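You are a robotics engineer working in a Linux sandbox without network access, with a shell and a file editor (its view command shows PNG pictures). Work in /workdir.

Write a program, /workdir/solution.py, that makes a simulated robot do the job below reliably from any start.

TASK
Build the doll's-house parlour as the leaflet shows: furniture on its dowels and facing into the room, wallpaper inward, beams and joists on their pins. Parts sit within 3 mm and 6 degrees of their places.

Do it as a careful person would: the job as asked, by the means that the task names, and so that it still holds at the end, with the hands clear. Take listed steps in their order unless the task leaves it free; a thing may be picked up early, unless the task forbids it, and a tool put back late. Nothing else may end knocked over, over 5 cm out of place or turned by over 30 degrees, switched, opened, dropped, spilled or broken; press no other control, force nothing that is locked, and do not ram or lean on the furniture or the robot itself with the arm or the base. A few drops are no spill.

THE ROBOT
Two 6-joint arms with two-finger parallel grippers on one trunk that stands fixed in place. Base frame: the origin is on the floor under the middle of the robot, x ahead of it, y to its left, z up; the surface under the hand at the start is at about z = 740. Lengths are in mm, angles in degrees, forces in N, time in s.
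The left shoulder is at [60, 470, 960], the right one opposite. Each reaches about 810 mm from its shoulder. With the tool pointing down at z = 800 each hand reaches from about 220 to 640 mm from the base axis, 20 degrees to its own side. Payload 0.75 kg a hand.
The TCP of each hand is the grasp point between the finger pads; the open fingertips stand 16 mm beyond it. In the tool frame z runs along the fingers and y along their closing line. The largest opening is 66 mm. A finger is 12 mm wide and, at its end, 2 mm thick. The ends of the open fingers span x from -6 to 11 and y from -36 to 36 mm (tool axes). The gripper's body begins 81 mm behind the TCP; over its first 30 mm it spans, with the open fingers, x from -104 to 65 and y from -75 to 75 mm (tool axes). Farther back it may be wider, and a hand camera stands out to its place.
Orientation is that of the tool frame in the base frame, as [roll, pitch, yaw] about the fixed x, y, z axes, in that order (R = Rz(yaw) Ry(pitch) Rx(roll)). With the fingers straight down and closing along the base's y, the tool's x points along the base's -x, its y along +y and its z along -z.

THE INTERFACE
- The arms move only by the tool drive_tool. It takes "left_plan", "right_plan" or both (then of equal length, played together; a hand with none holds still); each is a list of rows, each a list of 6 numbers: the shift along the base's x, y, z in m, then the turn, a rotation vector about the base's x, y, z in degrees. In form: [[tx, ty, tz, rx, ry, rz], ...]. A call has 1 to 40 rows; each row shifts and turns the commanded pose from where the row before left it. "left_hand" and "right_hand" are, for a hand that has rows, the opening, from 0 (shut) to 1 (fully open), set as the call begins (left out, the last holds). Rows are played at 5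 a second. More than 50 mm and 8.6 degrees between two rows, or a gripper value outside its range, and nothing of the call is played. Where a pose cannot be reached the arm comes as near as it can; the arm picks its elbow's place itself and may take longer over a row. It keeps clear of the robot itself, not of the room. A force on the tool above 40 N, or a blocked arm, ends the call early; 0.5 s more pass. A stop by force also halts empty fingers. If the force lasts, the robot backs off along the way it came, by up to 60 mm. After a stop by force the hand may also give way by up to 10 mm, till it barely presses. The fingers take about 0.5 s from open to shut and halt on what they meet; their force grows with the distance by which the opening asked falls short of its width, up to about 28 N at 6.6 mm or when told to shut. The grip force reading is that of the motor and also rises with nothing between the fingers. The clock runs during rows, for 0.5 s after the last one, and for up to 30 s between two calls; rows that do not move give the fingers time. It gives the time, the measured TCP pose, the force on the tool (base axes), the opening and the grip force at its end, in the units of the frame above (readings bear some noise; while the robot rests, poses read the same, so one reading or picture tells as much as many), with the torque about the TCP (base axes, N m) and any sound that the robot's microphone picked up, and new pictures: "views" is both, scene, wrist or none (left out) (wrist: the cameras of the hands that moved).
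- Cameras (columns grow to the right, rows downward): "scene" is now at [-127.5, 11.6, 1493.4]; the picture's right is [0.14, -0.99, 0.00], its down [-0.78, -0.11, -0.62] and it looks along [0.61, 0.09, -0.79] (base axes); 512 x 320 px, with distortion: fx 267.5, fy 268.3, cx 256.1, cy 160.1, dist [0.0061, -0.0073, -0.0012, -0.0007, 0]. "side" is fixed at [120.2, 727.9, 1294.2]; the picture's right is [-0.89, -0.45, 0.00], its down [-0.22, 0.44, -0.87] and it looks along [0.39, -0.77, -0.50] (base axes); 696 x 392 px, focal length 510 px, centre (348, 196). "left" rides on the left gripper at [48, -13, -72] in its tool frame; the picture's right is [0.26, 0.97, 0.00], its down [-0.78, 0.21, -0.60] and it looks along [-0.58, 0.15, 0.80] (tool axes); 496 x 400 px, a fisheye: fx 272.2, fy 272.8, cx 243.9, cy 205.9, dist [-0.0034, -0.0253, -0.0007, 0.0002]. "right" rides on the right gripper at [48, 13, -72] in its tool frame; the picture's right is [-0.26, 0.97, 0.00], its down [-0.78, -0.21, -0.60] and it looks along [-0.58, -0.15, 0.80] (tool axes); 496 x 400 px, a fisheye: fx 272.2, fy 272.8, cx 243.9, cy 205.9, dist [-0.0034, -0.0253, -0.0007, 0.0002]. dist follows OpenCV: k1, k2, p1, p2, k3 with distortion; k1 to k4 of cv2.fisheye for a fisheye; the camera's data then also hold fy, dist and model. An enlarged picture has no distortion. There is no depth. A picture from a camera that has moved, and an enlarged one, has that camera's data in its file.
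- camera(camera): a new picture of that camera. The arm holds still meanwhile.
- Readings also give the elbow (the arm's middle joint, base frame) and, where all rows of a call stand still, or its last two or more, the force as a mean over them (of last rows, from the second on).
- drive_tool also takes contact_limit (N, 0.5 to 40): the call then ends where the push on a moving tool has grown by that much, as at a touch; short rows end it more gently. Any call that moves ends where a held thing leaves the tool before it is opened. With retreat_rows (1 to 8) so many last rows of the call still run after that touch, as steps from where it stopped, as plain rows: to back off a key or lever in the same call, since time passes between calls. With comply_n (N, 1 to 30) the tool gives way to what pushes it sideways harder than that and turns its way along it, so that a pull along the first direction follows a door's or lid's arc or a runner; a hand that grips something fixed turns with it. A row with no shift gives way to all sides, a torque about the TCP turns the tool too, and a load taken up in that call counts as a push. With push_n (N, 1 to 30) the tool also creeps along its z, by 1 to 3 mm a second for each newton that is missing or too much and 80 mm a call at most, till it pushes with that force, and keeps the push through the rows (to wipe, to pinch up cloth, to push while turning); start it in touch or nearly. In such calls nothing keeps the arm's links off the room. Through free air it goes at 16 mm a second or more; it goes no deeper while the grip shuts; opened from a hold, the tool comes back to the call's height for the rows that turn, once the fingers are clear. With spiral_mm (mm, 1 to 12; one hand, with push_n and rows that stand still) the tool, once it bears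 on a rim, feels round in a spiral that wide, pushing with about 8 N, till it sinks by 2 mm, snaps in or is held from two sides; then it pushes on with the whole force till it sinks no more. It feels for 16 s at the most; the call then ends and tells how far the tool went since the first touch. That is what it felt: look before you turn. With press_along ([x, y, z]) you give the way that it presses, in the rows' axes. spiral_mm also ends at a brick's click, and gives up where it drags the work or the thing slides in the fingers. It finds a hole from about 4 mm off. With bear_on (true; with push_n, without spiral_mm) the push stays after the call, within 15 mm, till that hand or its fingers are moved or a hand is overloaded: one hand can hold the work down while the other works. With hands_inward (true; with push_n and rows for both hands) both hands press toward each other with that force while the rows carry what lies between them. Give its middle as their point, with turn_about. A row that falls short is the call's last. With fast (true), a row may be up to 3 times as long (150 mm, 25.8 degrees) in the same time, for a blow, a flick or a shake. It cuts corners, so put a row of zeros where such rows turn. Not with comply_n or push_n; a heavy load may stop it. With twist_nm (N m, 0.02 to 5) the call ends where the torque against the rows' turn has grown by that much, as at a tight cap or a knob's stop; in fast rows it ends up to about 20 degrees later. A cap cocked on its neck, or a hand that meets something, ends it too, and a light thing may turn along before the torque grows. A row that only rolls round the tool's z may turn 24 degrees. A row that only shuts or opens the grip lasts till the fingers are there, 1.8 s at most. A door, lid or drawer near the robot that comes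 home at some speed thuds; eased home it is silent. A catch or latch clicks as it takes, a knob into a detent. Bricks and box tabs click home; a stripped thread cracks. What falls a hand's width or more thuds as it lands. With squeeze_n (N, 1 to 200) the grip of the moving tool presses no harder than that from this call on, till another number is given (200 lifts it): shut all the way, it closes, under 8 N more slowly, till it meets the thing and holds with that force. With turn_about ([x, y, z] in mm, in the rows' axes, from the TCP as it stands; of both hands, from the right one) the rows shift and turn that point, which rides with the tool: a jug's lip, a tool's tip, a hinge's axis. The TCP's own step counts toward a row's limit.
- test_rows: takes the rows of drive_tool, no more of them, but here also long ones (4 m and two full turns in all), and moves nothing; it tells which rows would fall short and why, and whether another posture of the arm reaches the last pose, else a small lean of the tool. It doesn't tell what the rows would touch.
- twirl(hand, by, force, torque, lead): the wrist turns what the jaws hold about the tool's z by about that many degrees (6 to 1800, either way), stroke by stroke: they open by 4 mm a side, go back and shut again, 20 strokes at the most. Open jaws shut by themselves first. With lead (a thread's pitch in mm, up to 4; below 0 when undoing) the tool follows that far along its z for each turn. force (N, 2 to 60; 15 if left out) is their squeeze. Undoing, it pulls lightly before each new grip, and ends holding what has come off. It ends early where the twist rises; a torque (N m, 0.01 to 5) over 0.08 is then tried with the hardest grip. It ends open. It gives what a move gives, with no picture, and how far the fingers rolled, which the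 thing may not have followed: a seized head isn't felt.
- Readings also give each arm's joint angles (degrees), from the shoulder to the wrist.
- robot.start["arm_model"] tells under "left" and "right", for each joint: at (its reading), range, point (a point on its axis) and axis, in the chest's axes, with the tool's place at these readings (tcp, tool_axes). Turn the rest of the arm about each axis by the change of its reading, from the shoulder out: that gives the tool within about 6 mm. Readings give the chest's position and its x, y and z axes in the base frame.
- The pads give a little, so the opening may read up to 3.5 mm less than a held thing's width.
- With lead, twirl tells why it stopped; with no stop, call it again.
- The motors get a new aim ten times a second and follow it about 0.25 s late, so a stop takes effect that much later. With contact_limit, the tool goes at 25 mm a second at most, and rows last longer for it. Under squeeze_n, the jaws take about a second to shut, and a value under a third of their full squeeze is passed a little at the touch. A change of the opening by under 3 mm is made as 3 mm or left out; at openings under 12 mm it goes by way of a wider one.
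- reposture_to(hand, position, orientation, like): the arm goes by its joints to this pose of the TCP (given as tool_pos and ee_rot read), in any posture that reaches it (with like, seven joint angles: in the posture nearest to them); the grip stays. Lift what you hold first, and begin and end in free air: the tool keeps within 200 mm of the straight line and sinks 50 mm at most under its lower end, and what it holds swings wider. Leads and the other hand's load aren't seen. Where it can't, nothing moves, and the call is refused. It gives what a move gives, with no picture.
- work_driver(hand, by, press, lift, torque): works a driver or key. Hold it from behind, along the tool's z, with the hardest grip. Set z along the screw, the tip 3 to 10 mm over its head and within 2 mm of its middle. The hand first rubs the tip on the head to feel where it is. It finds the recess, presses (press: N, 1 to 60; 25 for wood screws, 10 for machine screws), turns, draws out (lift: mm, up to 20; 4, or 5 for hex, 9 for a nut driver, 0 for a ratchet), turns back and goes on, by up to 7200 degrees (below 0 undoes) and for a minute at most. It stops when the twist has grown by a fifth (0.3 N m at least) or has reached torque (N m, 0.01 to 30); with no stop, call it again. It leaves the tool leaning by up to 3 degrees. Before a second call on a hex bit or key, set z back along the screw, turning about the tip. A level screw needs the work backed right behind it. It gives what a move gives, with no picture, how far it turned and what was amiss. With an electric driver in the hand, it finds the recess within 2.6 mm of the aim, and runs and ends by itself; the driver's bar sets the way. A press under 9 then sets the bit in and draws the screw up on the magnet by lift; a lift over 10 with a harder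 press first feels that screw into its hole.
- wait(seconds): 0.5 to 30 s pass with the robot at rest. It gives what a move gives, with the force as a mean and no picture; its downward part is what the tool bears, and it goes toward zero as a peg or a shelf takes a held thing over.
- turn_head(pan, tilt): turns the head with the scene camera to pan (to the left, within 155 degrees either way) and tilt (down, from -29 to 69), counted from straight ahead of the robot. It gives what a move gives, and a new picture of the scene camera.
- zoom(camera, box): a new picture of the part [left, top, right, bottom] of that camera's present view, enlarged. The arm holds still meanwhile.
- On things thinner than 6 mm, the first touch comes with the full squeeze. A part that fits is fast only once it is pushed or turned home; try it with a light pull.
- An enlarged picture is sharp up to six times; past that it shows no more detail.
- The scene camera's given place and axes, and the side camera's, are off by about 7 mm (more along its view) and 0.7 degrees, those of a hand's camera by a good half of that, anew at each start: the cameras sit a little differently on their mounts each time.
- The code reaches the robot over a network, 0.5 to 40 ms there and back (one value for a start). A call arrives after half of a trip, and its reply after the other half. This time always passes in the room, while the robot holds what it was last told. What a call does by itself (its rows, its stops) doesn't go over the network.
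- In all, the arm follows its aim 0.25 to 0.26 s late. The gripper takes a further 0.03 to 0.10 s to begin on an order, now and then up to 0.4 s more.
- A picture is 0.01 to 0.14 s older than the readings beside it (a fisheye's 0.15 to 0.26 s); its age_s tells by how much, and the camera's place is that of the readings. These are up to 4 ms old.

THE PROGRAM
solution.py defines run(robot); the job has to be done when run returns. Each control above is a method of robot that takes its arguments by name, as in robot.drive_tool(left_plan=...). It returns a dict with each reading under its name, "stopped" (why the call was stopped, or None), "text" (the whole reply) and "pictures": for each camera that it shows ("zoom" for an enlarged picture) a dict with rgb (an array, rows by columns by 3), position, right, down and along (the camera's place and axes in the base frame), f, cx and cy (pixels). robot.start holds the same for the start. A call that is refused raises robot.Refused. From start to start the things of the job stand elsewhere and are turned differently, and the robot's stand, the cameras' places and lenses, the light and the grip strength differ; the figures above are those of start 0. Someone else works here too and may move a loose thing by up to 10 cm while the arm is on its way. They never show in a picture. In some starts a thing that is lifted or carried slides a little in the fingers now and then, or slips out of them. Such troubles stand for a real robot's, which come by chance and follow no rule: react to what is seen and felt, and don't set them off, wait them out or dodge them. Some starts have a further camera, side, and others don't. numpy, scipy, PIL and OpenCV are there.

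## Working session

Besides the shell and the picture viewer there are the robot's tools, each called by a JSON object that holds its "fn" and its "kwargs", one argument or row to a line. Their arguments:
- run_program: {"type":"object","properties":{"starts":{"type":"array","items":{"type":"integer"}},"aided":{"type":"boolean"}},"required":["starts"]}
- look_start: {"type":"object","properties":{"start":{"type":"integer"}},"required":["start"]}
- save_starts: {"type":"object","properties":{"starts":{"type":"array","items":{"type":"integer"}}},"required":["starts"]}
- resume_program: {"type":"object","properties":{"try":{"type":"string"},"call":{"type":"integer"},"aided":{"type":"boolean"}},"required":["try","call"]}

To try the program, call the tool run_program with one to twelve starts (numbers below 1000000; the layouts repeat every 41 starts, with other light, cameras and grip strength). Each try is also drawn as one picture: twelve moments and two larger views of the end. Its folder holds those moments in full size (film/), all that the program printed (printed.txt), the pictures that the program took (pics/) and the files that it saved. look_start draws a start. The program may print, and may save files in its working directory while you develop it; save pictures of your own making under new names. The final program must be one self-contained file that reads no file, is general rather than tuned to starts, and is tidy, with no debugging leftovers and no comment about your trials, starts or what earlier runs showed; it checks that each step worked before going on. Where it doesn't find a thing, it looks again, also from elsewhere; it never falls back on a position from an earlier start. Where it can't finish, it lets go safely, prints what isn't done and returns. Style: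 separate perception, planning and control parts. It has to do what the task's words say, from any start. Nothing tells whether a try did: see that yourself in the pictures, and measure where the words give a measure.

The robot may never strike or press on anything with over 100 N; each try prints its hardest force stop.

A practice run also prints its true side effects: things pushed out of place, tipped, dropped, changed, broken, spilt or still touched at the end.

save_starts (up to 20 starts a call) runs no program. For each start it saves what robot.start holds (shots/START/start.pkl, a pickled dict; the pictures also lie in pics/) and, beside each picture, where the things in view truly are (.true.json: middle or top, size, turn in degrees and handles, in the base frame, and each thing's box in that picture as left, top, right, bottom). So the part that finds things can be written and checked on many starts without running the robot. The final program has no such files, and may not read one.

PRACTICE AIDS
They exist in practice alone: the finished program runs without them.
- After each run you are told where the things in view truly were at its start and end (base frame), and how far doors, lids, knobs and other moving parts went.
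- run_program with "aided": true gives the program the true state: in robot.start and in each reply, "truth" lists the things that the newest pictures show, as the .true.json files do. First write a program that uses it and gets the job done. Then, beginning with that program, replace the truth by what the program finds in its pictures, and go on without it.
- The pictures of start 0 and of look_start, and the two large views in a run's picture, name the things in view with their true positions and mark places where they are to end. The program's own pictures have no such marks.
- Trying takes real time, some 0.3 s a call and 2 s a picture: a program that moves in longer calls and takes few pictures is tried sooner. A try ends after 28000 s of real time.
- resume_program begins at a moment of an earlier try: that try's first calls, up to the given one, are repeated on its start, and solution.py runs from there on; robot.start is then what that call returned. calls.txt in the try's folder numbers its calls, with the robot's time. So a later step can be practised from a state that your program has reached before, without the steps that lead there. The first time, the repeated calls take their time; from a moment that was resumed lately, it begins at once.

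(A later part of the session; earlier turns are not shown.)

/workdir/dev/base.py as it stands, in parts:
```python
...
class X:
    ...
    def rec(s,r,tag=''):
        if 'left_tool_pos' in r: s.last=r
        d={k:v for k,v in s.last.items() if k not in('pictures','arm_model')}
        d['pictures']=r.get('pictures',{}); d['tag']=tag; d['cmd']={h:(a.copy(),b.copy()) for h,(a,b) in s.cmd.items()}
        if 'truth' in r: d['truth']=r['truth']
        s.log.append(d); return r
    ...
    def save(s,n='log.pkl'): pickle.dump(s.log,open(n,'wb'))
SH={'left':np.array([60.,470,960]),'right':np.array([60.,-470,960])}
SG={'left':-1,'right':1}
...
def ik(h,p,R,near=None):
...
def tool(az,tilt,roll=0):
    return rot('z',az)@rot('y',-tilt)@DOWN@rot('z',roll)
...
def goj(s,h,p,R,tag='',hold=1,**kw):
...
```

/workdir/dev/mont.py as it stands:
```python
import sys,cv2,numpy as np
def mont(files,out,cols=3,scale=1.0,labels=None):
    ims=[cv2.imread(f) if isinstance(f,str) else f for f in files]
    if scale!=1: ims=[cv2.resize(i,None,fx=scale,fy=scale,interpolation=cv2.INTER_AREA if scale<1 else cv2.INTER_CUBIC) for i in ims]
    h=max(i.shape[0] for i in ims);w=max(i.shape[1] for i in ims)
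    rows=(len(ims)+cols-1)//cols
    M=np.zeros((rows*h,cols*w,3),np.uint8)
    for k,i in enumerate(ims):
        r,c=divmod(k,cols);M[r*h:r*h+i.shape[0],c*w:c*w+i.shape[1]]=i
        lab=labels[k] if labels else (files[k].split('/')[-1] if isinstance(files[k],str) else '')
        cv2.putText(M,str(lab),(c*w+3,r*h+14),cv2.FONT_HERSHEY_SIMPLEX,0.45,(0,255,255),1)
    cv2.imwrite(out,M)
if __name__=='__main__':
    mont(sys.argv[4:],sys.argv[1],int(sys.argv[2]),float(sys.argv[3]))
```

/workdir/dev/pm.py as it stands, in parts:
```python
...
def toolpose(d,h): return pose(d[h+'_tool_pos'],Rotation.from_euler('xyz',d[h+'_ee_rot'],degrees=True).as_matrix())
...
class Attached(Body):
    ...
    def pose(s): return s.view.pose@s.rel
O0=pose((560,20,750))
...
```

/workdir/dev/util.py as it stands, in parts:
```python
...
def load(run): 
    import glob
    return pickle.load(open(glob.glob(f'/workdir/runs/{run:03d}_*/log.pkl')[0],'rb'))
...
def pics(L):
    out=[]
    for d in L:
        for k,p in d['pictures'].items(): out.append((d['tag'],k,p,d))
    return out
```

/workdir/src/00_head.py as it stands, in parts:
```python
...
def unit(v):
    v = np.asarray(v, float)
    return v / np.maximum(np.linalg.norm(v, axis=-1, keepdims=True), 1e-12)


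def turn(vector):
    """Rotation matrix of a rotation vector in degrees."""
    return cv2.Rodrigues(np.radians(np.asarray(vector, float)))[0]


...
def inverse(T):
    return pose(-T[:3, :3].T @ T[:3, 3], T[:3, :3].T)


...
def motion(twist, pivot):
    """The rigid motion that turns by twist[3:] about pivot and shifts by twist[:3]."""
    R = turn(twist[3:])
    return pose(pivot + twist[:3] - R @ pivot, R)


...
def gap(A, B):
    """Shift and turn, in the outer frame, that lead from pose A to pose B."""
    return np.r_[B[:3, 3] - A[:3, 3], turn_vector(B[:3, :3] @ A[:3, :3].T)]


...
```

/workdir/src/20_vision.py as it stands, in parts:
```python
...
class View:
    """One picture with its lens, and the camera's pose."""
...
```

```bash
cd /workdir; cat dev/ba.py | head -40; cat dev/f3.py; python3 - <<'E'
import pickle
d=pickle.load(open('dev/ba.pkl','rb'));print(type(d),len(d)); 
print(list(d)[:3] if isinstance(d,dict) else d[0])
E
```

```text
from pm import *
import scipy.sparse as sp, scipy.sparse.linalg as spl
class Rec(dict):
    def __init__(s,d): super().__init__(d); s.used=set()
    def __getitem__(s,k): s.used.add(k); return dict.__getitem__(s,k)
def derivs(fn,free):
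    """vertex and line derivatives by parameter"""
    r=Rec(P);S=fn(r);out={}
    import pm as M
    for k in r.used&set(free):
        q=dict(P);q[k]+=0.01
        keep=M.Shape
        class Light:
            def __init__(s,solids,lines=()): s.points=np.vstack([a.points for a in solids]);s.lines=np.array(lines,float).reshape(-1,2,3)
        M.Shape=Light
        try: S2=fn(q)
        finally: M.Shape=keep
        out[k]=((S2.points-S.points)/.01,(S2.lines-S.lines)/.01)
    return S,out
def bundle(V,items,free,width,pri,show=True,psig=1.0):
    """items: list of [name,fn,pose,cov or None]"""
    free=list(free);idx={k:i for i,k in enumerate(free)};n=len(free)
    D={}
    for it in items:
        if it[1] not in D: D[it[1]]=derivs(it[1],free)
    B=[Body(it[0],D[it[1]][0],it[2]) for it in items]
    bo={j:n+6*j for j in range(len(items))};n+=6*len(items);co=n;n+=6*len(V)
    Hm=np.zeros((n,n));g=np.zeros(n);tot=[]
    for vi,v in enumerate(V):
        o=Outline(v,B,v.oth,3.0,2500)
        if len(o)<20: continue
        w=width*(1 if v.focal[0]<600 else 1.6)
        o.search(int(3*w+3));pl,su=o.match(np.zeros(len(o)),w)
        J=np.zeros((len(o),co+6));J[:,co:]=-o.jacobian(v.pose[:3,3])
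        for j,b in enumerate(B):
            m=np.flatnonzero(o.owner==j)
            if not len(m): continue
            J[m,bo[j]:bo[j]+6]=o.jacobian(b.pose[:3,3])[m]
            e=o.source[m,0].astype(int);t=o.source[m,1:]
            for k,(dp,dl) in D[items[j][1]][1].items():
from ba import *
import pickle
V=[v for r in(6,8) for v in loc_run(r) if v.fit and v.fit.count>60 and v.tag not in('grip','side','head')]
print(len(V))
e=1e-4
items=[[n,f,np.eye(4),None] for n,f in STAT]
for n,f,T in PARTS0:
    c=[2,2,e,e,e,2]
    if n in('long','window','door'): c=[2,2,e,e,2,1]
    if n.startswith('post'): c=[1,1,1,.5,.5,2]
    if n[:4] in('beam','jois'): c=[2,2,.5,e,e,1]
    if n=='table': c[5]=e
    items.append([n,f,T,c])
B=[Body(i[0],i[1](P),i[2]) for i in items]
for b,it in zip(B[5:],items[5:]):
    if b.name in('long','window','door'):
        f=locate_body([v for v in V if v.tag.startswith('wa')],b,[o for o in B if o is not b],np.diag(np.array(it[3])**2),b.pose[:3,3]);it[2]=b.pose
free=[k for k in P if k not in('fx0','fx1','fy0','fy1','gx0','gx1','gy0','gy1','gs','pB')]
for w in(2.5,2,1.5,1.2,1,0.8,.8):
    info,B=bundle(V,items,free,w,None)
print(' '.join(f"{k}={P[k]:.2f}"+('?' if info[k]<20 else '') for k in free))
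for it in items[5:]: print(it[0],it[2][:3,3],Rotation.from_matrix(it[2][:3,:3]).as_euler('xyz',degrees=True))
saveP();pickle.dump(([(i[0],i[2]) for i in items],{v.idx:v.pose for v in V}),open('ba.pkl','wb'))
sel=[(6,24),(6,26),(6,28),(6,30),(6,32),(6,38),(8,8),(8,12),(8,16),(8,26),(8,32),(8,34)]
mont([draw(v,[Outline(v,B,v.oth,5)],1) for v in V if v.idx in sel],'/workdir/v/m.png',4,0.8)
<class 'tuple'> 2
[('mat', array([[ 1.00000000e+00,  6.05752512e-08, -4.61650179e-07,
        -1.44148783e-08],
       [-6.05758489e-08,  1.00000000e+00, -1.29476847e-06,
         1.00145316e-07],
       [ 4.61650101e-07,  1.29476850e-06,  1.00000000e+00,
        -1.98733683e-05],
       [ 0.00000000e+00,  0.00000000e+00,  0.00000000e+00,
         1.00000000e+00]])), ('floor', array([[ 1.00000000e+00, -2.82768356e-08,  5.56340031e-09,
         2.25778942e-08],
       [ 2.82768357e-08,  1.00000000e+00, -8.07323935e-09,
        -5.48504839e-08],
       [-5.56340009e-09,  8.07323948e-09,  1.00000000e+00,
         4.10512786e-06],
       [ 0.00000000e+00,  0.00000000e+00,  0.00000000e+00,
         1.00000000e+00]])), ('pr', array([[ 1.00000000e+00,  2.15911848e-08,  1.75356178e-08,
        -1.63054168e-10],
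       [-2.15911843e-08,  1.00000000e+00, -2.98623220e-08,
         2.46196637e-10],
       [-1.75356183e-08,  2.98623217e-08,  1.00000000e+00,
         3.37183907e-07],
       [ 0.00000000e+00,  0.00000000e+00,  0.00000000e+00,
         1.00000000e+00]])), ('br', array([[ 1.00000000e+00, -3.51203119e-08, -2.42213485e-08,
        -1.17101548e-08],
       [ 3.51203165e-08,  1.00000000e+00,  1.89751245e-07,
        -1.87991303e-09],
       [ 2.42213419e-08, -1.89751246e-07,  1.00000000e+00,
         2.16957918e-06],
       [ 0.00000000e+00,  0.00000000e+00,  0.00000000e+00,
         1.00000000e+00]])), ('wr', array([[ 1.00000000e+00, -1.63643741e-08,  4.73599788e-09,
        -8.23087818e-10],
       [ 1.63643742e-08,  1.00000000e+00, -3.21100685e-08,
         3.01646620e-10],
       [-4.73599743e-09,  3.21100686e-08,  1.00000000e+00,
         5.31956865e-07],
       [ 0.00000000e+00,  0.00000000e+00,  0.00000000e+00,
         1.00000000e+00]])), ('fire', array([[ 6.94578233e-01, -7.19417179e-01, -3.70410616e-08,
        -1.24051381e+02],
       [ 7.19417179e-01,  6.94578233e-01,  6.24508933e-08,
        -1.01029023e+02],
       [-1.92003303e-08, -7.00250072e-08,  1.00000000e+00,
         3.49791549e-06],
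       [ 0.00000000e+00,  0.00000000e+00,  0.00000000e+00,
         1.00000000e+00]])), ('dresser', array([[ 8.95470276e-01, -4.45121314e-01,  1.61070292e-08,
        -1.18146570e+02],
       [ 4.45121314e-01,  8.95470276e-01,  1.34941586e-07,
        -4.18843918e+02],
       [-7.44887418e-08, -1.13666597e-07,  1.00000000e+00,
        -9.99999613e+00],
       [ 0.00000000e+00,  0.00000000e+00,  0.00000000e+00,
         1.00000000e+00]])), ('clock', array([[-2.07078858e-02,  9.99785569e-01,  2.09975004e-09,
        -9.21830615e+01],
       [-9.99785569e-01, -2.07078858e-02,  4.31072863e-09,
        -3.52038295e+02],
       [ 4.35328566e-09, -2.01003371e-09,  1.00000000e+00,
         1.48415924e-06],
       [ 0.00000000e+00,  0.00000000e+00,  0.00000000e+00,
         1.00000000e+00]])), ('table', array([[ 1.74524071e-02,  9.99847695e-01, -2.69350460e-09,
        -1.80107522e+02],
       [-9.99847695e-01,  1.74524071e-02, -1.95940332e-08,
        -2.03072249e+02],
       [-1.95440408e-08,  3.03505741e-09,  1.00000000e+00,
         1.27367062e-06],
       [ 0.00000000e+00,  0.00000000e+00,  0.00000000e+00,
         1.00000000e+00]])), ('chair', array([[-9.67588780e-01,  2.52531093e-01,  1.22178630e-08,
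        -1.16155773e+02],
       [-2.52531093e-01, -9.67588780e-01,  4.54540125e-09,
        -2.30973661e+02],
       [ 1.29697223e-08,  1.31268896e-09,  1.00000000e+00,
         2.33050411e-06],
       [ 0.00000000e+00,  0.00000000e+00,  0.00000000e+00,
         1.00000000e+00]])), ('long', array([[-1.35992642e-04,  9.99313073e-01,  3.70589085e-02,
         9.49018366e+01],
       [-9.99999991e-01, -1.35629537e-04, -1.23120533e-05,
         2.72111990e+02],
       [-7.27731323e-06, -3.70589098e-02,  9.99313083e-01,
         5.70747201e-04],
       [ 0.00000000e+00,  0.00000000e+00,  0.00000000e+00,
         1.00000000e+00]])), ('window', array([[ 1.51036522e-04,  9.99317319e-01,  3.69441846e-02,
         2.49544463e+01],
       [-9.99999988e-01,  1.50292576e-04,  2.29141964e-05,
         2.71961257e+02],
       [ 1.73461167e-05, -3.69441876e-02,  9.99317330e-01,
         2.16557671e-03],
       [ 0.00000000e+00,  0.00000000e+00,  0.00000000e+00,
         1.00000000e+00]])), ('door', array([[ 5.31995842e-04,  9.99168304e-01, -4.07727546e-02,
        -4.50378547e+01],
       [-9.99999843e-01,  5.24420966e-04, -1.96478065e-04,
         2.72009624e+02],
       [-1.74932567e-04,  4.07728527e-02,  9.99168426e-01,
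         7.64540087e-05],
       [ 0.00000000e+00,  0.00000000e+00,  0.00000000e+00,
         1.00000000e+00]])), ('beam0', array([[ 3.69631608e-04,  9.99999932e-01,  3.38814221e-09,
         5.38755899e+01],
       [-9.99999932e-01,  3.69631608e-04,  4.88296074e-09,
        -2.74924289e+02],
       [ 4.88170805e-09, -3.38994688e-09,  1.00000000e+00,
         8.21884000e+00],
       [ 0.00000000e+00,  0.00000000e+00,  0.00000000e+00,
         1.00000000e+00]])), ('beam1', array([[ 1.51114402e-04,  9.99999989e-01, -1.44402688e-09,
         1.01846043e+02],
       [-9.99999989e-01,  1.51114402e-04, -1.41480740e-08,
        -2.75010209e+02],
       [-1.41478556e-08,  1.44616484e-09,  1.00000000e+00,
         8.09961490e+00],
       [ 0.00000000e+00,  0.00000000e+00,  0.00000000e+00,
         1.00000000e+00]])), ('joist0', array([[-3.84178113e-03,  9.99992620e-01, -1.75250444e-08,
        -3.66564188e+01],
       [-9.99992620e-01, -3.84178113e-03,  2.34245238e-08,
        -2.75049290e+02],
       [ 2.33570235e-08,  1.76149070e-08,  1.00000000e+00,
         8.22643849e+00],
       [ 0.00000000e+00,  0.00000000e+00,  0.00000000e+00,
         1.00000000e+00]])), ('joist1', array([[-5.48736920e-04,  9.99999849e-01, -8.18437100e-09,
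         5.84178449e+00],
       [-9.99999849e-01, -5.48736920e-04,  7.28283701e-09,
        -2.75786229e+02],
       [ 7.27834484e-09,  8.18836613e-09,  1.00000000e+00,
         8.19786688e+00],
       [ 0.00000000e+00,  0.00000000e+00,  0.00000000e+00,
         1.00000000e+00]])), ('post0', array([[-1.48164177e-03,  9.99995599e-01,  2.57027839e-03,
        -1.45188480e+02],
       [-9.99998902e-01, -1.48166527e-03,  7.23888359e-06,
         1.93979759e+02],
       [ 1.10471440e-05, -2.57026484e-03,  9.99996697e-01,
         1.41394397e+01],
       [ 0.00000000e+00,  0.00000000e+00,  0.00000000e+00,
         1.00000000e+00]])), ('post1', array([[-5.62211775e-03,  9.99983070e-01,  1.50024326e-03,
        -1.45169883e+02],
       [-9.99980141e-01, -5.61781635e-03, -2.85611067e-03,
         2.46047749e+02],
       [-2.84763423e-03, -1.51627085e-03,  9.99994796e-01,
         1.45693104e+01],
       [ 0.00000000e+00,  0.00000000e+00,  0.00000000e+00,
         1.00000000e+00]])), ('post2', array([[-1.71095694e-04,  9.99996986e-01,  2.44912003e-03,
        -1.45215382e+02],
       [-9.99999984e-01, -1.71197356e-04,  4.12998302e-05,
         2.97944519e+02],
       [ 4.17189886e-05, -2.44911293e-03,  9.99997000e-01,
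         1.40889063e+01],
       [ 0.00000000e+00,  0.00000000e+00,  0.00000000e+00,
         1.00000000e+00]])), ('post3', array([[-9.30419733e-03,  9.99953697e-01,  2.45680435e-03,
        -1.45180382e+02],
       [-9.99956437e-01, -9.30233611e-03, -7.67919010e-04,
         3.50036919e+02],
       [-7.45029433e-04, -2.46384219e-03,  9.99996687e-01,
         1.42374432e+01],
       [ 0.00000000e+00,  0.00000000e+00,  0.00000000e+00,
         1.00000000e+00]]))]
```

```bash
cd /workdir; cat > dev/a4.py <<'E'
import sys; sys.path.insert(0,'dev')
from pm import *
import base as B
from scipy.optimize import least_squares
_,VP=pickle.load(open('dev/ba.pkl','rb')) if 0 else (0,__import__('pickle').load(open('dev/ba.pkl','rb'))[1])
def chain(h,q):
    s=B.SG[h];R=np.eye(3);p=B.SH[h].copy();ax=[];pt=[]
    for a,ang,off in zip((s*Z,Y,Y,s*Z,Y,s*Z),q,((0,0,0),(59.5,0,300),(0,0,300),(0,0,0),(0,0,0),(0,0,199.8))):
        ax.append(R@a);pt.append(p.copy());R=R@turn(a*ang);p=p+R@np.array(off,float)
    return pose(p,R),np.array(ax),np.array(pt)
data={'left':[],'right':[]}
for run in(6,8):
    for i,(t,k,p,d) in enumerate(pics(load(run))):
        if (run,i) in VP and k in data:
            T=toolpose(d,k);q=B.ik(k,T[:3,3],T[:3,:3]);v=View(p)
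            C=B.ik(k,*d['cmd'][k])
            data[k].append((q,inverse(T)@v.read_pose,O0@VP[run,i],t,q-C))
for h,D in data.items():
    print(h,len(D))
    def grav(q):
        T,ax,pt=chain(h,q);pts=[(pt[1]+pt[2])/2,(pt[2]+pt[3])/2,pt[3]+T[:3,2]*80];m=[1,1,1.]
        g=np.zeros(6)
        for j in range(1,6):
            for c,mm,lo in zip(pts,m,(1,2,5)):
                if j<=lo: g[j]+=ax[j]@np.cross(c-pt[j],[0,0,-mm])/300
        return g
    G=[grav(d[0]) for d in D]
    for mode in(0,1,2,3):
        def res(x,full=False):
            r=[]
            for (q,M,C,t,e),g in zip(D,G):
                dq=x[:6]+(mode>=1)*x[12:18]*g+(mode>=2)*x[18:24]*q/60+(mode>=3)*x[24:30]*(e-np.mean([d[4] for d in D],0))
                T=chain(h,q+dq)[0]@M@motion(x[6:12],np.zeros(3));r.append(gap(T,C)*[1,1,1,3,3,3])
            r=np.array(r)
            return r/[1,1,1,3,3,3] if full else np.r_[r.ravel(),x[:6]*.1,x[6:9]*.1,x[9:12],x[12:]*.1]
        s=least_squares(res,np.zeros(30),loss='soft_l1');r=res(s.x,True)
        print(mode,'rms',np.sqrt((r**2).mean(0)),'med',np.median(np.abs(r),0));print('   off',s.x[:6],'mount',s.x[6:12],'\n   g',s.x[12:18],'lin',s.x[18:24],'e',s.x[24:])
    for d,a in zip(D,r): print(d[3].ljust(8),d[0].round(),a)
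E
python3 dev/a4.py
```

```text
left 9
0 rms [0.62 0.24 0.18 0.06 0.06 0.03] med [0.48 0.21 0.11 0.05 0.03 0.03]
   off [-1.12 -0.16  0.32  2.77  0.   -0.06] mount [-0.25  2.71  1.2  -0.68  0.49  0.36] 
   g [0. 0. 0. 0. 0. 0.] lin [0. 0. 0. 0. 0. 0.] e [0. 0. 0. 0. 0. 0.]
1 rms [0.58 0.21 0.21 0.07 0.07 0.04] med [0.41 0.17 0.13 0.05 0.04 0.03]
   off [-1.12 -0.04 -1.04  2.76 -0.   -0.05] mount [-0.29  2.66  1.34 -0.67  0.49  0.37] 
   g [-0.   -0.04  0.95 -0.14  0.12  0.  ] lin [0. 0. 0. 0. 0. 0.] e [0. 0. 0. 0. 0. 0.]
2 rms [0.4  0.25 0.13 0.07 0.06 0.04] med [0.24 0.25 0.08 0.05 0.02 0.04]
   off [-1.21  0.7   0.65  2.77  0.64 -0.07] mount [-0.44  2.72  1.55 -0.66  0.49  0.37] 
   g [ 0.   -0.39  0.14 -0.03 -2.28  0.  ] lin [ 0.13  0.55 -0.39  0.06 -0.51 -0.  ] e [0. 0. 0. 0. 0. 0.]
3 rms [0.4  0.23 0.1  0.07 0.06 0.03] med [0.17 0.21 0.05 0.05 0.01 0.01]
   off [-1.19  0.76  0.49  2.66  0.66 -0.03] mount [-0.67  2.89  1.46 -0.68  0.37  0.29] 
   g [ 0.   -0.42  0.28  0.   -2.8  -0.  ] lin [ 0.12  0.61 -0.39 -0.06 -0.53  0.  ] e [ 0.05 -0.02 -0.03 -0.03 -0.1  -0.05]
fl0      [45. 43. 48.  1. 89.  6.] [-0.46  0.29  0.21  0.08 -0.05  0.  ]
fl1      [44. 45. 60.  0. 65.  4.] [-0.16  0.44 -0.12 -0.02 -0.    0.01]
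fl2      [48. 53. 48. -8. 72. 49.] [-0.15  0.26 -0.12 -0.13 -0.07  0.02]
fl3      [ 32.  52.  49.  10.  77. -60.] [-0.35 -0.21 -0.02 -0.05  0.01 -0.02]
po0      [ 26.  20.  79.  11. 103.  26.] [-0.09  0.08  0.1   0.11 -0.01 -0.07]
po1      [ 18.   5. 106.   1.  71. -72.] [-0.11  0.21 -0.05 -0.03  0.   -0.  ]
wa0      [ 18.  31.  60. -13.  95. -72.] [ 0.17 -0.11  0.05 -0.02 -0.09 -0.01]
wa1      [26. 23. 85. -2. 69. 26.] [ 0.83 -0.05  0.01 -0.01  0.14 -0.01]
wa2      [22. 40. 56.  0. 85. 22.] [ 0.56 -0.14 -0.04 -0.09  0.01 -0.01]
right 19
0 rms [3.2  2.01 1.28 0.17 0.21 0.1 ] med [1.29 1.46 0.67 0.09 0.05 0.05]
   off [-0.76  0.85 -1.25  1.14  2.43 -2.34] mount [ 0.86 -2.07 -0.75 -0.36  0.2   0.39] 
   g [0. 0. 0. 0. 0. 0.] lin [0. 0. 0. 0. 0. 0.] e [0. 0. 0. 0. 0. 0.]
1 rms [2.88 1.8  0.95 0.23 0.27 0.1 ] med [0.67 1.45 0.33 0.13 0.12 0.06]
   off [-0.77  1.18  0.23  1.18  2.47 -2.31] mount [ 0.74 -1.9  -1.05 -0.33  0.2   0.32] 
   g [ 0.   -0.05 -1.22 -4.75 -0.66  0.  ] lin [0. 0. 0. 0. 0. 0.] e [0. 0. 0. 0. 0. 0.]
2 rms [2.74 0.8  0.78 0.18 0.2  0.18] med [0.54 0.39 0.27 0.09 0.04 0.14]
   off [-0.41  1.23 -3.18  1.17  1.25 -2.15] mount [ 0.79 -1.7  -2.   -0.32  0.27  0.24] 
   g [-0.   -0.09  0.48 -3.49  2.28 -0.  ] lin [-0.62  0.39  0.75  0.14  1.02 -0.04] e [0. 0. 0. 0. 0. 0.]
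3 rms [2.68 0.76 0.78 0.19 0.22 0.17] med [0.42 0.52 0.27 0.08 0.06 0.09]
   off [-0.41  1.39 -3.21  1.14  1.21 -2.11] mount [ 1.28 -1.32 -2.17 -0.4   0.44  0.36] 
   g [ 0.   -0.14  0.56 -2.53  2.57  0.  ] lin [-0.63  0.44  0.73  0.27  1.   -0.04] e [-0.01  0.    0.   -0.21 -0.11 -0.03]
fr0      [46. 45. 57.  1. 69.  2.] [-0.19  0.23 -0.21 -0.07  0.02  0.11]
be0      [26. 43. 55.  5. 92. 25.] [ 0.39  0.74 -0.27 -0.14 -0.13 -0.07]
be1      [28. 58. 39.  1. 84. 28.] [ 1.2   1.1   0.3  -0.09  0.09 -0.04]
be2      [ 21.  45.  57.  -7.  86. -58.] [ 0.45  0.04  0.18  0.11  0.18 -0.01]
be3      [25. 43. 68.  5. 79. 24.] [ 0.08  0.24  0.89 -0.16  0.06 -0.09]
fire     [ 59.  54.  43. -11.  86. 104.] [-0.94  0.25 -0.34 -0.06 -0.01  0.42]
fire     [ 51.  17. 109.  -3.  39.  13.] [-0.22 -1.15 -0.29 -0.01  0.02  0.05]
fire     [ 40.  38.  66.  -4.  78. -89.] [-0.09 -0.26  0.04  0.    0.1   0.2 ]
chair    [ 49.  37.  72. -11.  75. 113.] [-0.42 -0.52 -0.   -0.08  0.04  0.16]
chair    [ 49.   8. 122. -14.  38.  49.] [ 0.45 -1.15  0.13  0.04  0.13 -0.06]
chair    [ 17.  19. 102.  12.  60. -89.] [-0.41 -0.53  0.19 -0.17 -0.06  0.02]
chair    [  26.   37.   67.   -0.   77. -144.] [ 0.73 -1.   -0.14  0.08 -0.02  0.01]
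dress    [ 23.  51.  40.  -6.  99. 152.] [ 1.76  0.2  -0.6   0.04  0.12 -0.18]
dress    [ 43.  28.  86. -20.  75. 120.] [-0.03 -0.92  0.37  0.11  0.03  0.05]
dress    [ 37. -14. 143. -20.  35.  51.] [ 1.82  0.18  0.09  0.34  0.01 -0.24]
dress    [-15.  -4. 133.  26.  51. -92.] [ 0.34  1.34 -1.51 -0.03 -0.13 -0.16]
dress    [ -13.   31.   82.   16.   82. -132.] [-0.39  0.07  0.16 -0.03 -0.1  -0.29]
dress    [   5.   48.   45.    2.   99. -164.] [11.19  1.39  2.73 -0.65  0.87  0.18]
table    [ 33.   1. 139.  25.  24. -49.] [ 0.53 -0.18 -0.31  0.1   0.04  0.08]
```

```bash
cd /workdir; cat > dev/e6.py <<'E'
def run(robot):
    x=X(robot)
    H=('left','right')
    for h in H:
        s=-SG[h]; P=np.array((560,150*s,1000.)); R=tool(0,45)
        x.goj(h,P,R)
    def rep(tag,rows,n=16,**kw):
        out=[]
        for i in range(n):
            rr=rows(i)
            r=x.rec(robot.drive_tool(left_plan=rr,right_plan=rr,**kw),tag)
            out.append([np.r_[x.pose(h)[0],Rot.from_matrix(x.pose(h)[1]@x.cmd[h][1].T).as_rotvec(degrees=True),np.delete(r[h+'_joint angles'],2)] for h in H])
        o=np.array(out)[4:]
        print(tag,np.round(np.diff(o,axis=0).std(0).mean(0)/1.414,2),np.round(np.diff(o,axis=0).mean(0).mean(0)[:3],2))
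    z=[0]*6
    robot.wait(seconds=30)
    rep('zero1',lambda i:[z]);rep('zero5',lambda i:[z]*5)
    rep('tiny',lambda i:[[0,0,1e-5,0,0,0]]);rep('tiny+4',lambda i:[[0,0,1e-5,0,0,0]]+[z]*4)
    rep('tiny5',lambda i:[[0,0,1e-5,0,0,0]]*5)
    rep('tinyrot',lambda i:[[0,0,0,0,0,0.01]])
    rep('down.3',lambda i:[[0,0,-3e-4,0,0,0]],n=24)
    rep('down1',lambda i:[[0,0,-1e-3,0,0,0]],n=20)
    rep('down1+3',lambda i:[[0,0,-1e-3,0,0,0]]+[z]*3,n=16)
    rep('down1/5',lambda i:[[0,0,-2e-4,0,0,0]]*5,n=16)
    rep('down1cl',lambda i:[[0,0,-1e-3,0,0,0]],n=16,contact_limit=10)
    x.save()
E
cat dev/base.py dev/e6.py > solution.py
```

```text
(no output)
```

{"fn": "run_program", "kwargs": {
  "starts": [0],
  "aided": true
}}

```text
start 0: the program ran to its end; ended at 233 s after 193 calls; force stops 0; side effects: none; picture: runs/010_start0/film.png
truly, at the start (base frame, mm): model fireplace middle [436.0, -81.0, 776.0], turned 46.0 degrees; model dresser middle [442.0, -399.0, 779.0], turned 26.0 degrees; model longcase clock middle [468.0, -332.0, 792.0], turned -90.0 degrees; round model table middle [380.0, -183.0, 766.0], turned -89.0 degrees; model armchair middle [444.0, -211.0, 772.0], turned -165.0 degrees; slotted corner post middle [415.0, 370.0, 819.0], turned -90.0 degrees; slotted corner post middle [415.0, 318.0, 819.0], turned -90.0 degrees; slotted corner post middle [415.0, 266.0, 819.0], turned -90.0 degrees; slotted corner post middle [415.0, 214.0, 819.0], turned -90.0 degrees; long wall panel middle [656.0, 292.0, 804.0], turned -90.0 degrees; window wall panel middle [587.0, 292.0, 804.0], turned -90.0 degrees; door wall panel middle [513.0, 292.0, 804.0], turned -90.0 degrees; long ceiling beam middle [662.0, -255.0, 767.0], turned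 -90.0 degrees; pale ceiling joist middle [566.0, -256.0, 762.0], turned -90.0 degrees; long ceiling beam middle [614.0, -255.0, 767.0], turned -90.0 degrees; pale ceiling joist middle [523.0, -255.0, 762.0], turned -90.0 degrees
truly, at the end (base frame, mm): model fireplace middle [436.0, -81.0, 776.0], turned 46.0 degrees; model dresser middle [442.0, -399.0, 779.0], turned 26.0 degrees; model longcase clock middle [468.0, -332.0, 792.0], turned -90.0 degrees; round model table middle [380.0, -183.0, 766.0], turned -89.0 degrees; model armchair middle [444.0, -211.0, 772.0], turned -165.0 degrees; slotted corner post middle [415.0, 370.0, 819.0], turned -90.0 degrees; slotted corner post middle [415.0, 318.0, 819.0], turned -90.0 degrees; slotted corner post middle [415.0, 266.0, 819.0], turned -90.0 degrees; slotted corner post middle [415.0, 214.0, 819.0], turned -90.0 degrees; long wall panel middle [656.0, 292.0, 804.0], turned -90.0 degrees; window wall panel middle [587.0, 292.0, 804.0], turned -90.0 degrees; door wall panel middle [513.0, 292.0, 804.0], turned -90.0 degrees; long ceiling beam middle [662.0, -255.0, 767.0], turned -90.0 degrees; pale ceiling joist middle [566.0, -256.0, 762.0], turned -90.0 degrees; long ceiling beam middle [614.0, -255.0, 767.0], turned -90.0 degrees; pale ceiling joist middle [523.0, -255.0, 762.0], turned -90.0 degrees
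 left cmd [ 560.  150. 1000.] err [-5.3  0.2 -5.9] rerr [ 0.6  1.  -1. ] F [-2.8, 3.6, -0.3] 
 right cmd [ 560. -150. 1000.] err [-5.1  0.9 -5.2] rerr [-0.3  0.6  1.1] F [-2.5, -2.4, -0.1] 
zero1 [0.03 0.02 0.03 0.   0.   0.02 0.   0.02 0.01 0.   0.   0.  ] [ 0.02  0.   -0.02]
zero5 [0.03 0.02 0.05 0.   0.01 0.   0.   0.   0.   0.   0.01 0.01] [ 0.02 -0.   -0.04]
tiny [0.02 0.02 0.02 0.   0.   0.   0.   0.01 0.   0.   0.   0.01] [ 0.01  0.   -0.01]
tiny+4 [0.01 0.02 0.02 0.   0.   0.   0.01 0.   0.   0.   0.   0.  ] [ 0.    0.01 -0.01]
tiny5 [0.02 0.01 0.03 0.   0.   0.   0.   0.   0.   0.   0.   0.  ] [ 0.01 -0.   -0.01]
tinyrot [0.04 0.05 0.05 0.01 0.01 0.02 0.   0.   0.02 0.01 0.02 0.  ] [ 0.01 -0.    0.02]
down.3 [0.11 0.1  0.24 0.03 0.04 0.04 0.   0.02 0.05 0.04 0.04 0.05] [ 0.01  0.01 -0.18]
down1 [0.22 0.21 0.51 0.04 0.06 0.04 0.01 0.03 0.09 0.05 0.07 0.06] [-0.02  0.01 -0.92]
down1+3 [0.16 0.16 0.41 0.04 0.05 0.06 0.   0.04 0.09 0.05 0.06 0.07] [-0.    0.03 -1.  ]
down1/5 [0.17 0.22 0.48 0.04 0.05 0.06 0.02 0.05 0.07 0.05 0.05 0.07] [-0.01 -0.02 -0.98]
down1cl [0.18 0.14 0.39 0.03 0.05 0.05 0.01 0.04 0.07 0.07 0.05 0.09] [-0.02 -0.02 -0.98]
```

```bash
cd /workdir; cat > dev/a5.py <<'E'
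import sys; sys.path.insert(0,'dev')
from base import *
from util import *
L=load(10)
h='left';P=None
for d in L:
    if d['tag'] in('down.3','down1'):
        R=Rot.from_euler('xyz',d[h+'_ee_rot'],degrees=True).as_matrix();p=np.array(d[h+'_tool_pos'])
        if P is None: P=p
        print(d['tag'],p-P,d[h+'_ee_rot'],np.delete(d[h+'_joint angles'],2),d[h+'_elbow'],ik(h,p,R))
E
python3 dev/a5.py
```

```text
down.3 [0. 0. 0.] [179.5, 44.2, 179.0] [ 41.5  26.5  75.9 -38.   48.2  59.1] [200.0, 345.8, 1201.9] [ 41.54  26.53  75.93 -38.07  48.21  59.21]
down.3 [ 0.1 -0.3  0.1] [179.6, 44.3, 179.0] [ 41.5  26.5  75.9 -38.   48.1  59.1] [200.0, 345.8, 1201.9] [ 41.55  26.5   75.99 -38.14  48.04  59.29]
down.3 [ 0.1 -0.3  0. ] [179.6, 44.3, 179.0] [ 41.5  26.5  75.9 -38.   48.1  59.1] [200.0, 345.8, 1201.9] [ 41.55  26.51  76.01 -38.15  48.03  59.3 ]
down.3 [ 0.1 -0.2  0. ] [179.6, 44.3, 179.0] [ 41.5  26.5  75.9 -38.   48.1  59.1] [200.0, 345.8, 1201.9] [ 41.54  26.5   76.03 -38.15  48.02  59.3 ]
down.3 [ 0.1 -0.2 -0.1] [179.6, 44.3, 179.0] [ 41.5  26.5  76.  -38.   48.1  59.1] [200.0, 345.8, 1201.9] [ 41.54  26.5   76.04 -38.16  48.    59.31]
down.3 [ 0.1 -0.2 -0.1] [179.5, 44.3, 178.9] [ 41.5  26.5  76.  -38.   48.1  59.1] [200.0, 345.8, 1201.9] [ 41.55  26.51  76.02 -38.18  48.04  59.26]
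down.3 [ 0.4 -0.2  0.1] [179.6, 44.4, 179.0] [ 41.5  26.5  76.  -38.2  48.   59.2] [200.0, 345.8, 1201.9] [ 41.53  26.51  76.03 -38.28  47.95  59.39]
down.3 [ 0.4 -0.2 -0.1] [179.6, 44.4, 178.9] [ 41.5  26.5  76.  -38.2  48.   59.2] [200.0, 345.8, 1201.9] [ 41.51  26.49  76.11 -38.25  47.83  59.31]
down.3 [ 0.3 -0.2 -0.2] [179.6, 44.4, 178.9] [ 41.5  26.5  76.  -38.2  48.   59.2] [200.0, 345.8, 1201.9] [ 41.52  26.48  76.15 -38.27  47.82  59.34]
down.3 [ 0.3 -0.2 -0.3] [179.6, 44.3, 178.9] [ 41.5  26.5  76.  -38.2  48.   59.2] [200.0, 345.8, 1201.9] [ 41.5   26.51  76.07 -38.12  47.89  59.2 ]
down.3 [ 0.2 -0.1 -0.4] [179.6, 44.3, 178.9] [ 41.5  26.5  76.1 -38.2  48.   59.2] [200.0, 345.8, 1201.9] [ 41.5   26.48  76.13 -38.14  47.87  59.23]
down.3 [ 0.5 -0.3 -0.2] [179.7, 44.5, 179.0] [ 41.5  26.5  76.1 -38.3  47.8  59.4] [200.0, 345.8, 1201.9] [ 41.52  26.48  76.19 -38.39  47.71  59.52]
down.3 [ 0.5 -0.3 -0.4] [179.7, 44.5, 179.0] [ 41.5  26.5  76.1 -38.3  47.8  59.4] [200.0, 345.8, 1201.9] [ 41.52  26.49  76.22 -38.41  47.68  59.54]
down.3 [ 0.5 -0.6 -0.6] [179.7, 44.4, 179.0] [ 41.5  26.5  76.1 -38.3  47.8  59.4] [200.0, 345.8, 1201.9] [ 41.53  26.56  76.08 -38.27  47.78  59.42]
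down.3 [ 0.7 -0.8 -0.5] [179.8, 44.5, 179.1] [ 41.5  26.5  76.1 -38.4  47.7  59.6] [200.0, 345.8, 1201.9] [ 41.54  26.58  76.09 -38.38  47.69  59.59]
down.3 [ 0.7 -0.7 -0.6] [179.8, 44.5, 179.1] [ 41.5  26.6  76.2 -38.4  47.7  59.6] [200.0, 345.8, 1201.9] [ 41.53  26.57  76.12 -38.39  47.67  59.6 ]
down.3 [ 0.7 -0.7 -0.8] [179.7, 44.5, 179.1] [ 41.5  26.6  76.2 -38.4  47.7  59.6] [200.0, 345.8, 1201.9] [ 41.56  26.62  76.07 -38.47  47.77  59.68]
down.3 [ 0.3 -0.5 -1.7] [179.7, 44.5, 179.0] [ 41.5  26.6  76.3 -38.4  47.6  59.6] [200.0, 345.8, 1201.9] [ 41.56  26.54  76.38 -38.55  47.53  59.76]
down.3 [ 0.1 -0.4 -3. ] [179.7, 44.5, 179.0] [ 41.5  26.6  76.5 -38.5  47.4  59.8] [200.0, 345.8, 1201.9] [ 41.56  26.56  76.6  -38.69  47.34  59.98]
down.3 [ 0.1 -0.4 -3.1] [179.7, 44.4, 179.0] [ 41.5  26.6  76.6 -38.5  47.4  59.8] [200.0, 345.8, 1201.9] [ 41.54  26.59  76.53 -38.54  47.42  59.83]
down.3 [ 0.  -0.3 -3.3] [179.6, 44.4, 178.9] [ 41.5  26.6  76.6 -38.5  47.4  59.8] [200.0, 345.8, 1201.9] [ 41.55  26.59  76.57 -38.59  47.42  59.82]
down.3 [ 0.  -0.3 -3.4] [179.6, 44.4, 178.9] [ 41.5  26.6  76.6 -38.6  47.4  59.8] [200.0, 345.8, 1201.9] [ 41.55  26.59  76.59 -38.6   47.4   59.84]
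down.3 [ 0.  -0.2 -3.5] [179.7, 44.4, 179.0] [ 41.5  26.6  76.6 -38.6  47.4  59.9] [200.0, 345.8, 1201.9] [ 41.53  26.57  76.64 -38.59  47.34  59.9 ]
down.3 [ 0.   0.  -3.5] [179.6, 44.4, 179.0] [ 41.5  26.6  76.6 -38.6  47.4  59.9] [200.0, 345.8, 1201.9] [ 41.55  26.59  76.61 -38.66  47.44  59.95]
down1 [ 0.2 -0.3 -3.6] [179.8, 44.5, 179.1] [ 41.5  26.6  76.7 -38.7  47.2  60. ] [200.0, 345.8, 1201.9] [ 41.54  26.58  76.7  -38.72  47.22  60.1 ]
down1 [ 0.7 -0.5 -4.3] [180.0, 44.7, 179.3] [ 41.5  26.6  76.9 -39.   46.9  60.5] [200.0, 345.8, 1201.9] [ 41.53  26.63  76.84 -39.03  46.91  60.54]
down1 [ 0.7 -0.6 -4.7] [-179.9, 44.8, 179.3] [ 41.5  26.6  77.  -39.1  46.7  60.6] [200.0, 345.8, 1201.9] [ 41.53  26.59  77.03 -39.17  46.66  60.71]
down1 [ 0.5 -0.3 -4.8] [-179.9, 44.8, 179.3] [ 41.5  26.6  77.  -39.2  46.7  60.7] [200.0, 345.8, 1201.9] [ 41.52  26.53  77.15 -39.21  46.6   60.75]
down1 [ 0.7 -0.4 -6.2] [-179.8, 44.8, 179.4] [ 41.5  26.6  77.3 -39.4  46.5  61. ] [200.0, 345.9, 1200.9] [ 41.5   26.63  77.27 -39.31  46.4   60.97]
down1 [ 0.7 -0.3 -6.4] [-179.8, 44.9, 179.5] [ 41.5  26.6  77.3 -39.5  46.5  61.2] [200.0, 345.9, 1200.9] [ 41.54  26.63  77.35 -39.54  46.37  61.27]
down1 [ 0.3 -0.2 -7.8] [-179.8, 44.8, 179.5] [ 41.5  26.6  77.6 -39.6  46.3  61.3] [201.0, 344.8, 1201.0] [ 41.54  26.65  77.54 -39.55  46.25  61.38]
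down1 [ 0.3 -0.5 -8.1] [-179.7, 44.9, 179.5] [ 41.5  26.6  77.6 -39.6  46.1  61.4] [201.0, 344.8, 1201.0] [ 41.55  26.64  77.67 -39.69  46.04  61.53]
down1 [ 0.6 -0.7 -8.5] [-179.7, 45.0, 179.5] [ 41.5  26.7  77.7 -39.8  46.   61.6] [201.0, 344.8, 1201.0] [ 41.57  26.7   77.69 -39.87  45.93  61.71]
down1 [ 0.3 -0.1 -9.8] [-179.8, 44.9, 179.6] [ 41.6  26.7  77.9 -39.9  45.9  61.8] [201.0, 344.8, 1201.0] [ 41.57  26.75  77.83 -39.97  46.    61.94]
down1 [  0.4  -0.2 -11.2] [-179.8, 44.9, 179.5] [ 41.6  26.8  77.9 -40.   45.8  61.9] [201.0, 344.8, 1201.0] [ 41.55  26.82  77.99 -40.06  45.74  62.02]
down1 [  0.3  -0.5 -12.2] [-179.8, 45.0, 179.4] [ 41.6  26.8  78.1 -40.1  45.5  62.1] [201.0, 344.8, 1201.0] [ 41.58  26.84  78.2  -40.3   45.48  62.24]
down1 [  0.7  -0.8 -12.7] [-179.7, 45.0, 179.4] [ 41.6  26.9  78.2 -40.2  45.4  62.2] [201.0, 344.8, 1201.0] [ 41.55  26.92  78.17 -40.24  45.33  62.2 ]
down1 [  0.6  -0.6 -13.3] [-179.8, 45.0, 179.4] [ 41.6  27.   78.2 -40.3  45.3  62.2] [202.1, 345.0, 1199.8] [ 41.57  26.95  78.23 -40.38  45.36  62.36]
down1 [  0.7  -0.7 -15.2] [-179.8, 45.0, 179.4] [ 41.6  27.1  78.4 -40.5  45.1  62.5] [202.2, 344.2, 1199.9] [ 41.57  27.08  78.39 -40.57  45.14  62.62]
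down1 [ -0.2  -0.1 -17.8] [-179.9, 44.8, 179.3] [ 41.6  27.1  78.8 -40.6  44.9  62.7] [202.2, 344.2, 1199.9] [ 41.56  27.08  78.82 -40.61  44.93  62.77]
down1 [ -0.2  -0.1 -18. ] [-179.9, 44.8, 179.3] [ 41.6  27.1  78.8 -40.6  44.9  62.7] [202.2, 344.2, 1199.9] [ 41.56  27.09  78.84 -40.63  44.9   62.8 ]
down1 [  0.   -0.1 -18.6] [-179.8, 44.9, 179.4] [ 41.6  27.1  79.  -40.8  44.7  63. ] [202.2, 344.2, 1199.9] [ 41.55  27.11  78.96 -40.83  44.71  63.08]
down1 [  0.   -0.1 -18.7] [-179.8, 44.9, 179.4] [ 41.6  27.1  79.  -40.8  44.7  63.1] [202.2, 344.2, 1199.9] [ 41.55  27.12  78.97 -40.84  44.7   63.09]
down1 [  0.1  -0.4 -19.3] [-179.7, 45.0, 179.5] [ 41.6  27.2  79.  -41.   44.6  63.3] [202.2, 344.2, 1199.9] [ 41.58  27.17  79.06 -41.05  44.55  63.4 ]
```

```bash
cd /workdir; cat > dev/a6.py <<'E'
import sys; sys.path.insert(0,'dev')
from pm import *
import base as B
L=load(9)
def chain(h,q):
    s=B.SG[h];R=np.eye(3);p=B.SH[h].copy();ax=[];pt=[]
    for a,ang,off in zip((s*Z,Y,Y,s*Z,Y,s*Z),q,((0,0,0),(59.5,0,300),(0,0,300),(0,0,0),(0,0,0),(0,0,199.8))):
        ax.append(R@a);pt.append(p.copy());R=R@turn(a*ang);p=p+R@np.array(off,float)
    return pose(p,R),np.array(ax),np.array(pt)
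for h in('left','right'):
  for k in range(5):
    D=[d for d in L if d['tag']==f'tri{k}']
    C=np.array([B.ik(h,*d['cmd'][h]) for d in D]);Q=np.array([np.delete(d[h+'_joint angles'],2) for d in D])
    E=C-Q;up=np.r_[5:8,30:32];dn=np.r_[16:24]
    T,ax,pt=chain(h,Q[0])
    links=np.array([unit(pt[2]-pt[1]),unit(pt[3]-pt[2]),T[:3,2]])
    tq=np.array([np.cross(links,Z)@a for a in ax])
    print(h,k,'mid',(E[up].mean(0)+E[dn].mean(0))/2,'half',(E[up].mean(0)-E[dn].mean(0))/2,'t2',tq[1],'t4,5',tq[3:5,2])
E
python3 dev/a6.py; head -5 runs/009*/calls.txt; ls -la --time-style=full-iso runs/009* runs/010* | head -30
```

```text
left 0 mid [ 0.03 -0.81 -0.6   0.05 -0.02  0.05] half [0.32 0.5  0.42 0.13 0.23 0.35] t2 [-0.34 -0.93  0.03] t4,5 [0.   0.03]
left 1 mid [ 0.02 -1.21 -0.73 -0.12 -0.04 -0.07] half [ 0.33  0.82  0.29  0.2   0.13 -0.02] t2 [-0.63 -0.93 -0.58] t4,5 [-0.35 -0.35]
left 2 mid [ 0.01 -1.44 -0.47  0.48  0.16  0.06] half [0.35 0.78 0.41 0.06 0.11 0.29] t2 [-0.9  -0.94 -0.14] t4,5 [0.87 0.27]
left 3 mid [-0.04 -1.45 -0.52 -0.2  -0.06  0.09] half [ 0.35  0.85  0.33  0.32  0.18 -0.1 ] t2 [-0.78 -0.88 -0.64] t4,5 [-0.49  0.06]
left 4 mid [-0.04 -1.03 -0.56  0.2  -0.03  0.06] half [0.36 0.68 0.37 0.13 0.12 0.33] t2 [-0.53 -0.93 -0.13] t4,5 [ 0.28 -0.08]
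right 0 mid [-0.02 -0.96 -0.45  0.06 -0.13 -0.03] half [0.37 0.55 0.34 0.06 0.12 0.23] t2 [-0.33 -0.94  0.02] t4,5 [0.01 0.02]
right 1 mid [ 0.01 -1.28 -0.57 -0.21 -0.12  0.18] half [ 0.32  0.82  0.15  0.23  0.15 -0.03] t2 [-0.63 -0.92 -0.57] t4,5 [-0.35 -0.35]
right 2 mid [ 0.01 -1.56 -0.51  0.39  0.09  0.18] half [0.34 0.94 0.05 0.11 0.14 0.28] t2 [-0.9  -0.93 -0.14] t4,5 [0.87 0.28]
right 3 mid [-0.02 -1.37 -0.56 -0.35 -0.05  0.1 ] half [ 0.33  0.81  0.35  0.08  0.1  -0.03] t2 [-0.78 -0.88 -0.64] t4,5 [-0.49  0.06]
right 4 mid [-0.03 -1.08 -0.53  0.22 -0.04  0.12] half [0.34 0.67 0.22 0.06 0.11 0.36] t2 [-0.54 -0.92 -0.12] t4,5 [ 0.28 -0.07]
1 1.5 s wait
2 2.8 s reposture_to
3 3.9 s reposture_to
4 4.9 s wait
5 6.5 s wait
runs/009_start0:
total 2676
drwxr-xr-x  4 agent agent    4096 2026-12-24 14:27:44.001149692 +0000 .
drwxr-xr-x 10 agent agent    4096 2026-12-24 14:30:14.553156890 +0000 ..
-rw-r--r--  1 agent agent    5591 1970-01-01 00:00:00.000000000 +0000 calls.txt
drwxr-xr-x  2 agent agent    4096 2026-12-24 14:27:43.865149686 +0000 film
-rw-r--r--  1 agent agent 1514447 1970-01-01 00:00:00.000000000 +0000 film.png
-rw-r--r--  1 agent agent 1187004 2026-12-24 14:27:27.945148925 +0000 log.pkl
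drwxr-xr-x  2 agent agent    4096 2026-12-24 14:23:54.085297334 +0000 pics
-rw-r--r--  1 agent agent    2194 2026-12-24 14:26:43.149307069 +0000 printed.txt
-rw-r--r--  1 agent agent    5057 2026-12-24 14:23:53.754655351 +0000 solution.py

runs/010_start0:
total 2152
drwxr-xr-x  4 agent agent    4096 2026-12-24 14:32:33.281163522 +0000 .
drwxr-xr-x 10 agent agent    4096 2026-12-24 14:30:14.553156890 +0000 ..
-rw-r--r--  1 agent agent    4259 1970-01-01 00:00:00.000000000 +0000 calls.txt
drwxr-xr-x  2 agent agent    4096 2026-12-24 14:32:33.221163519 +0000 film
-rw-r--r--  1 agent agent 1244107 1970-01-01 00:00:00.000000000 +0000 film.png
-rw-r--r--  1 agent agent  918735 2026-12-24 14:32:23.025163031 +0000 log.pkl
drwxr-xr-x  2 agent agent    4096 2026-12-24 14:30:15.086957320 +0000 pics
-rw-r--r--  1 agent agent    1167 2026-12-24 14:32:23.009163031 +0000 printed.txt
-rw-r--r--  1 agent agent    4826 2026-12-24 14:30:14.561586077 +0000 solution.py
```

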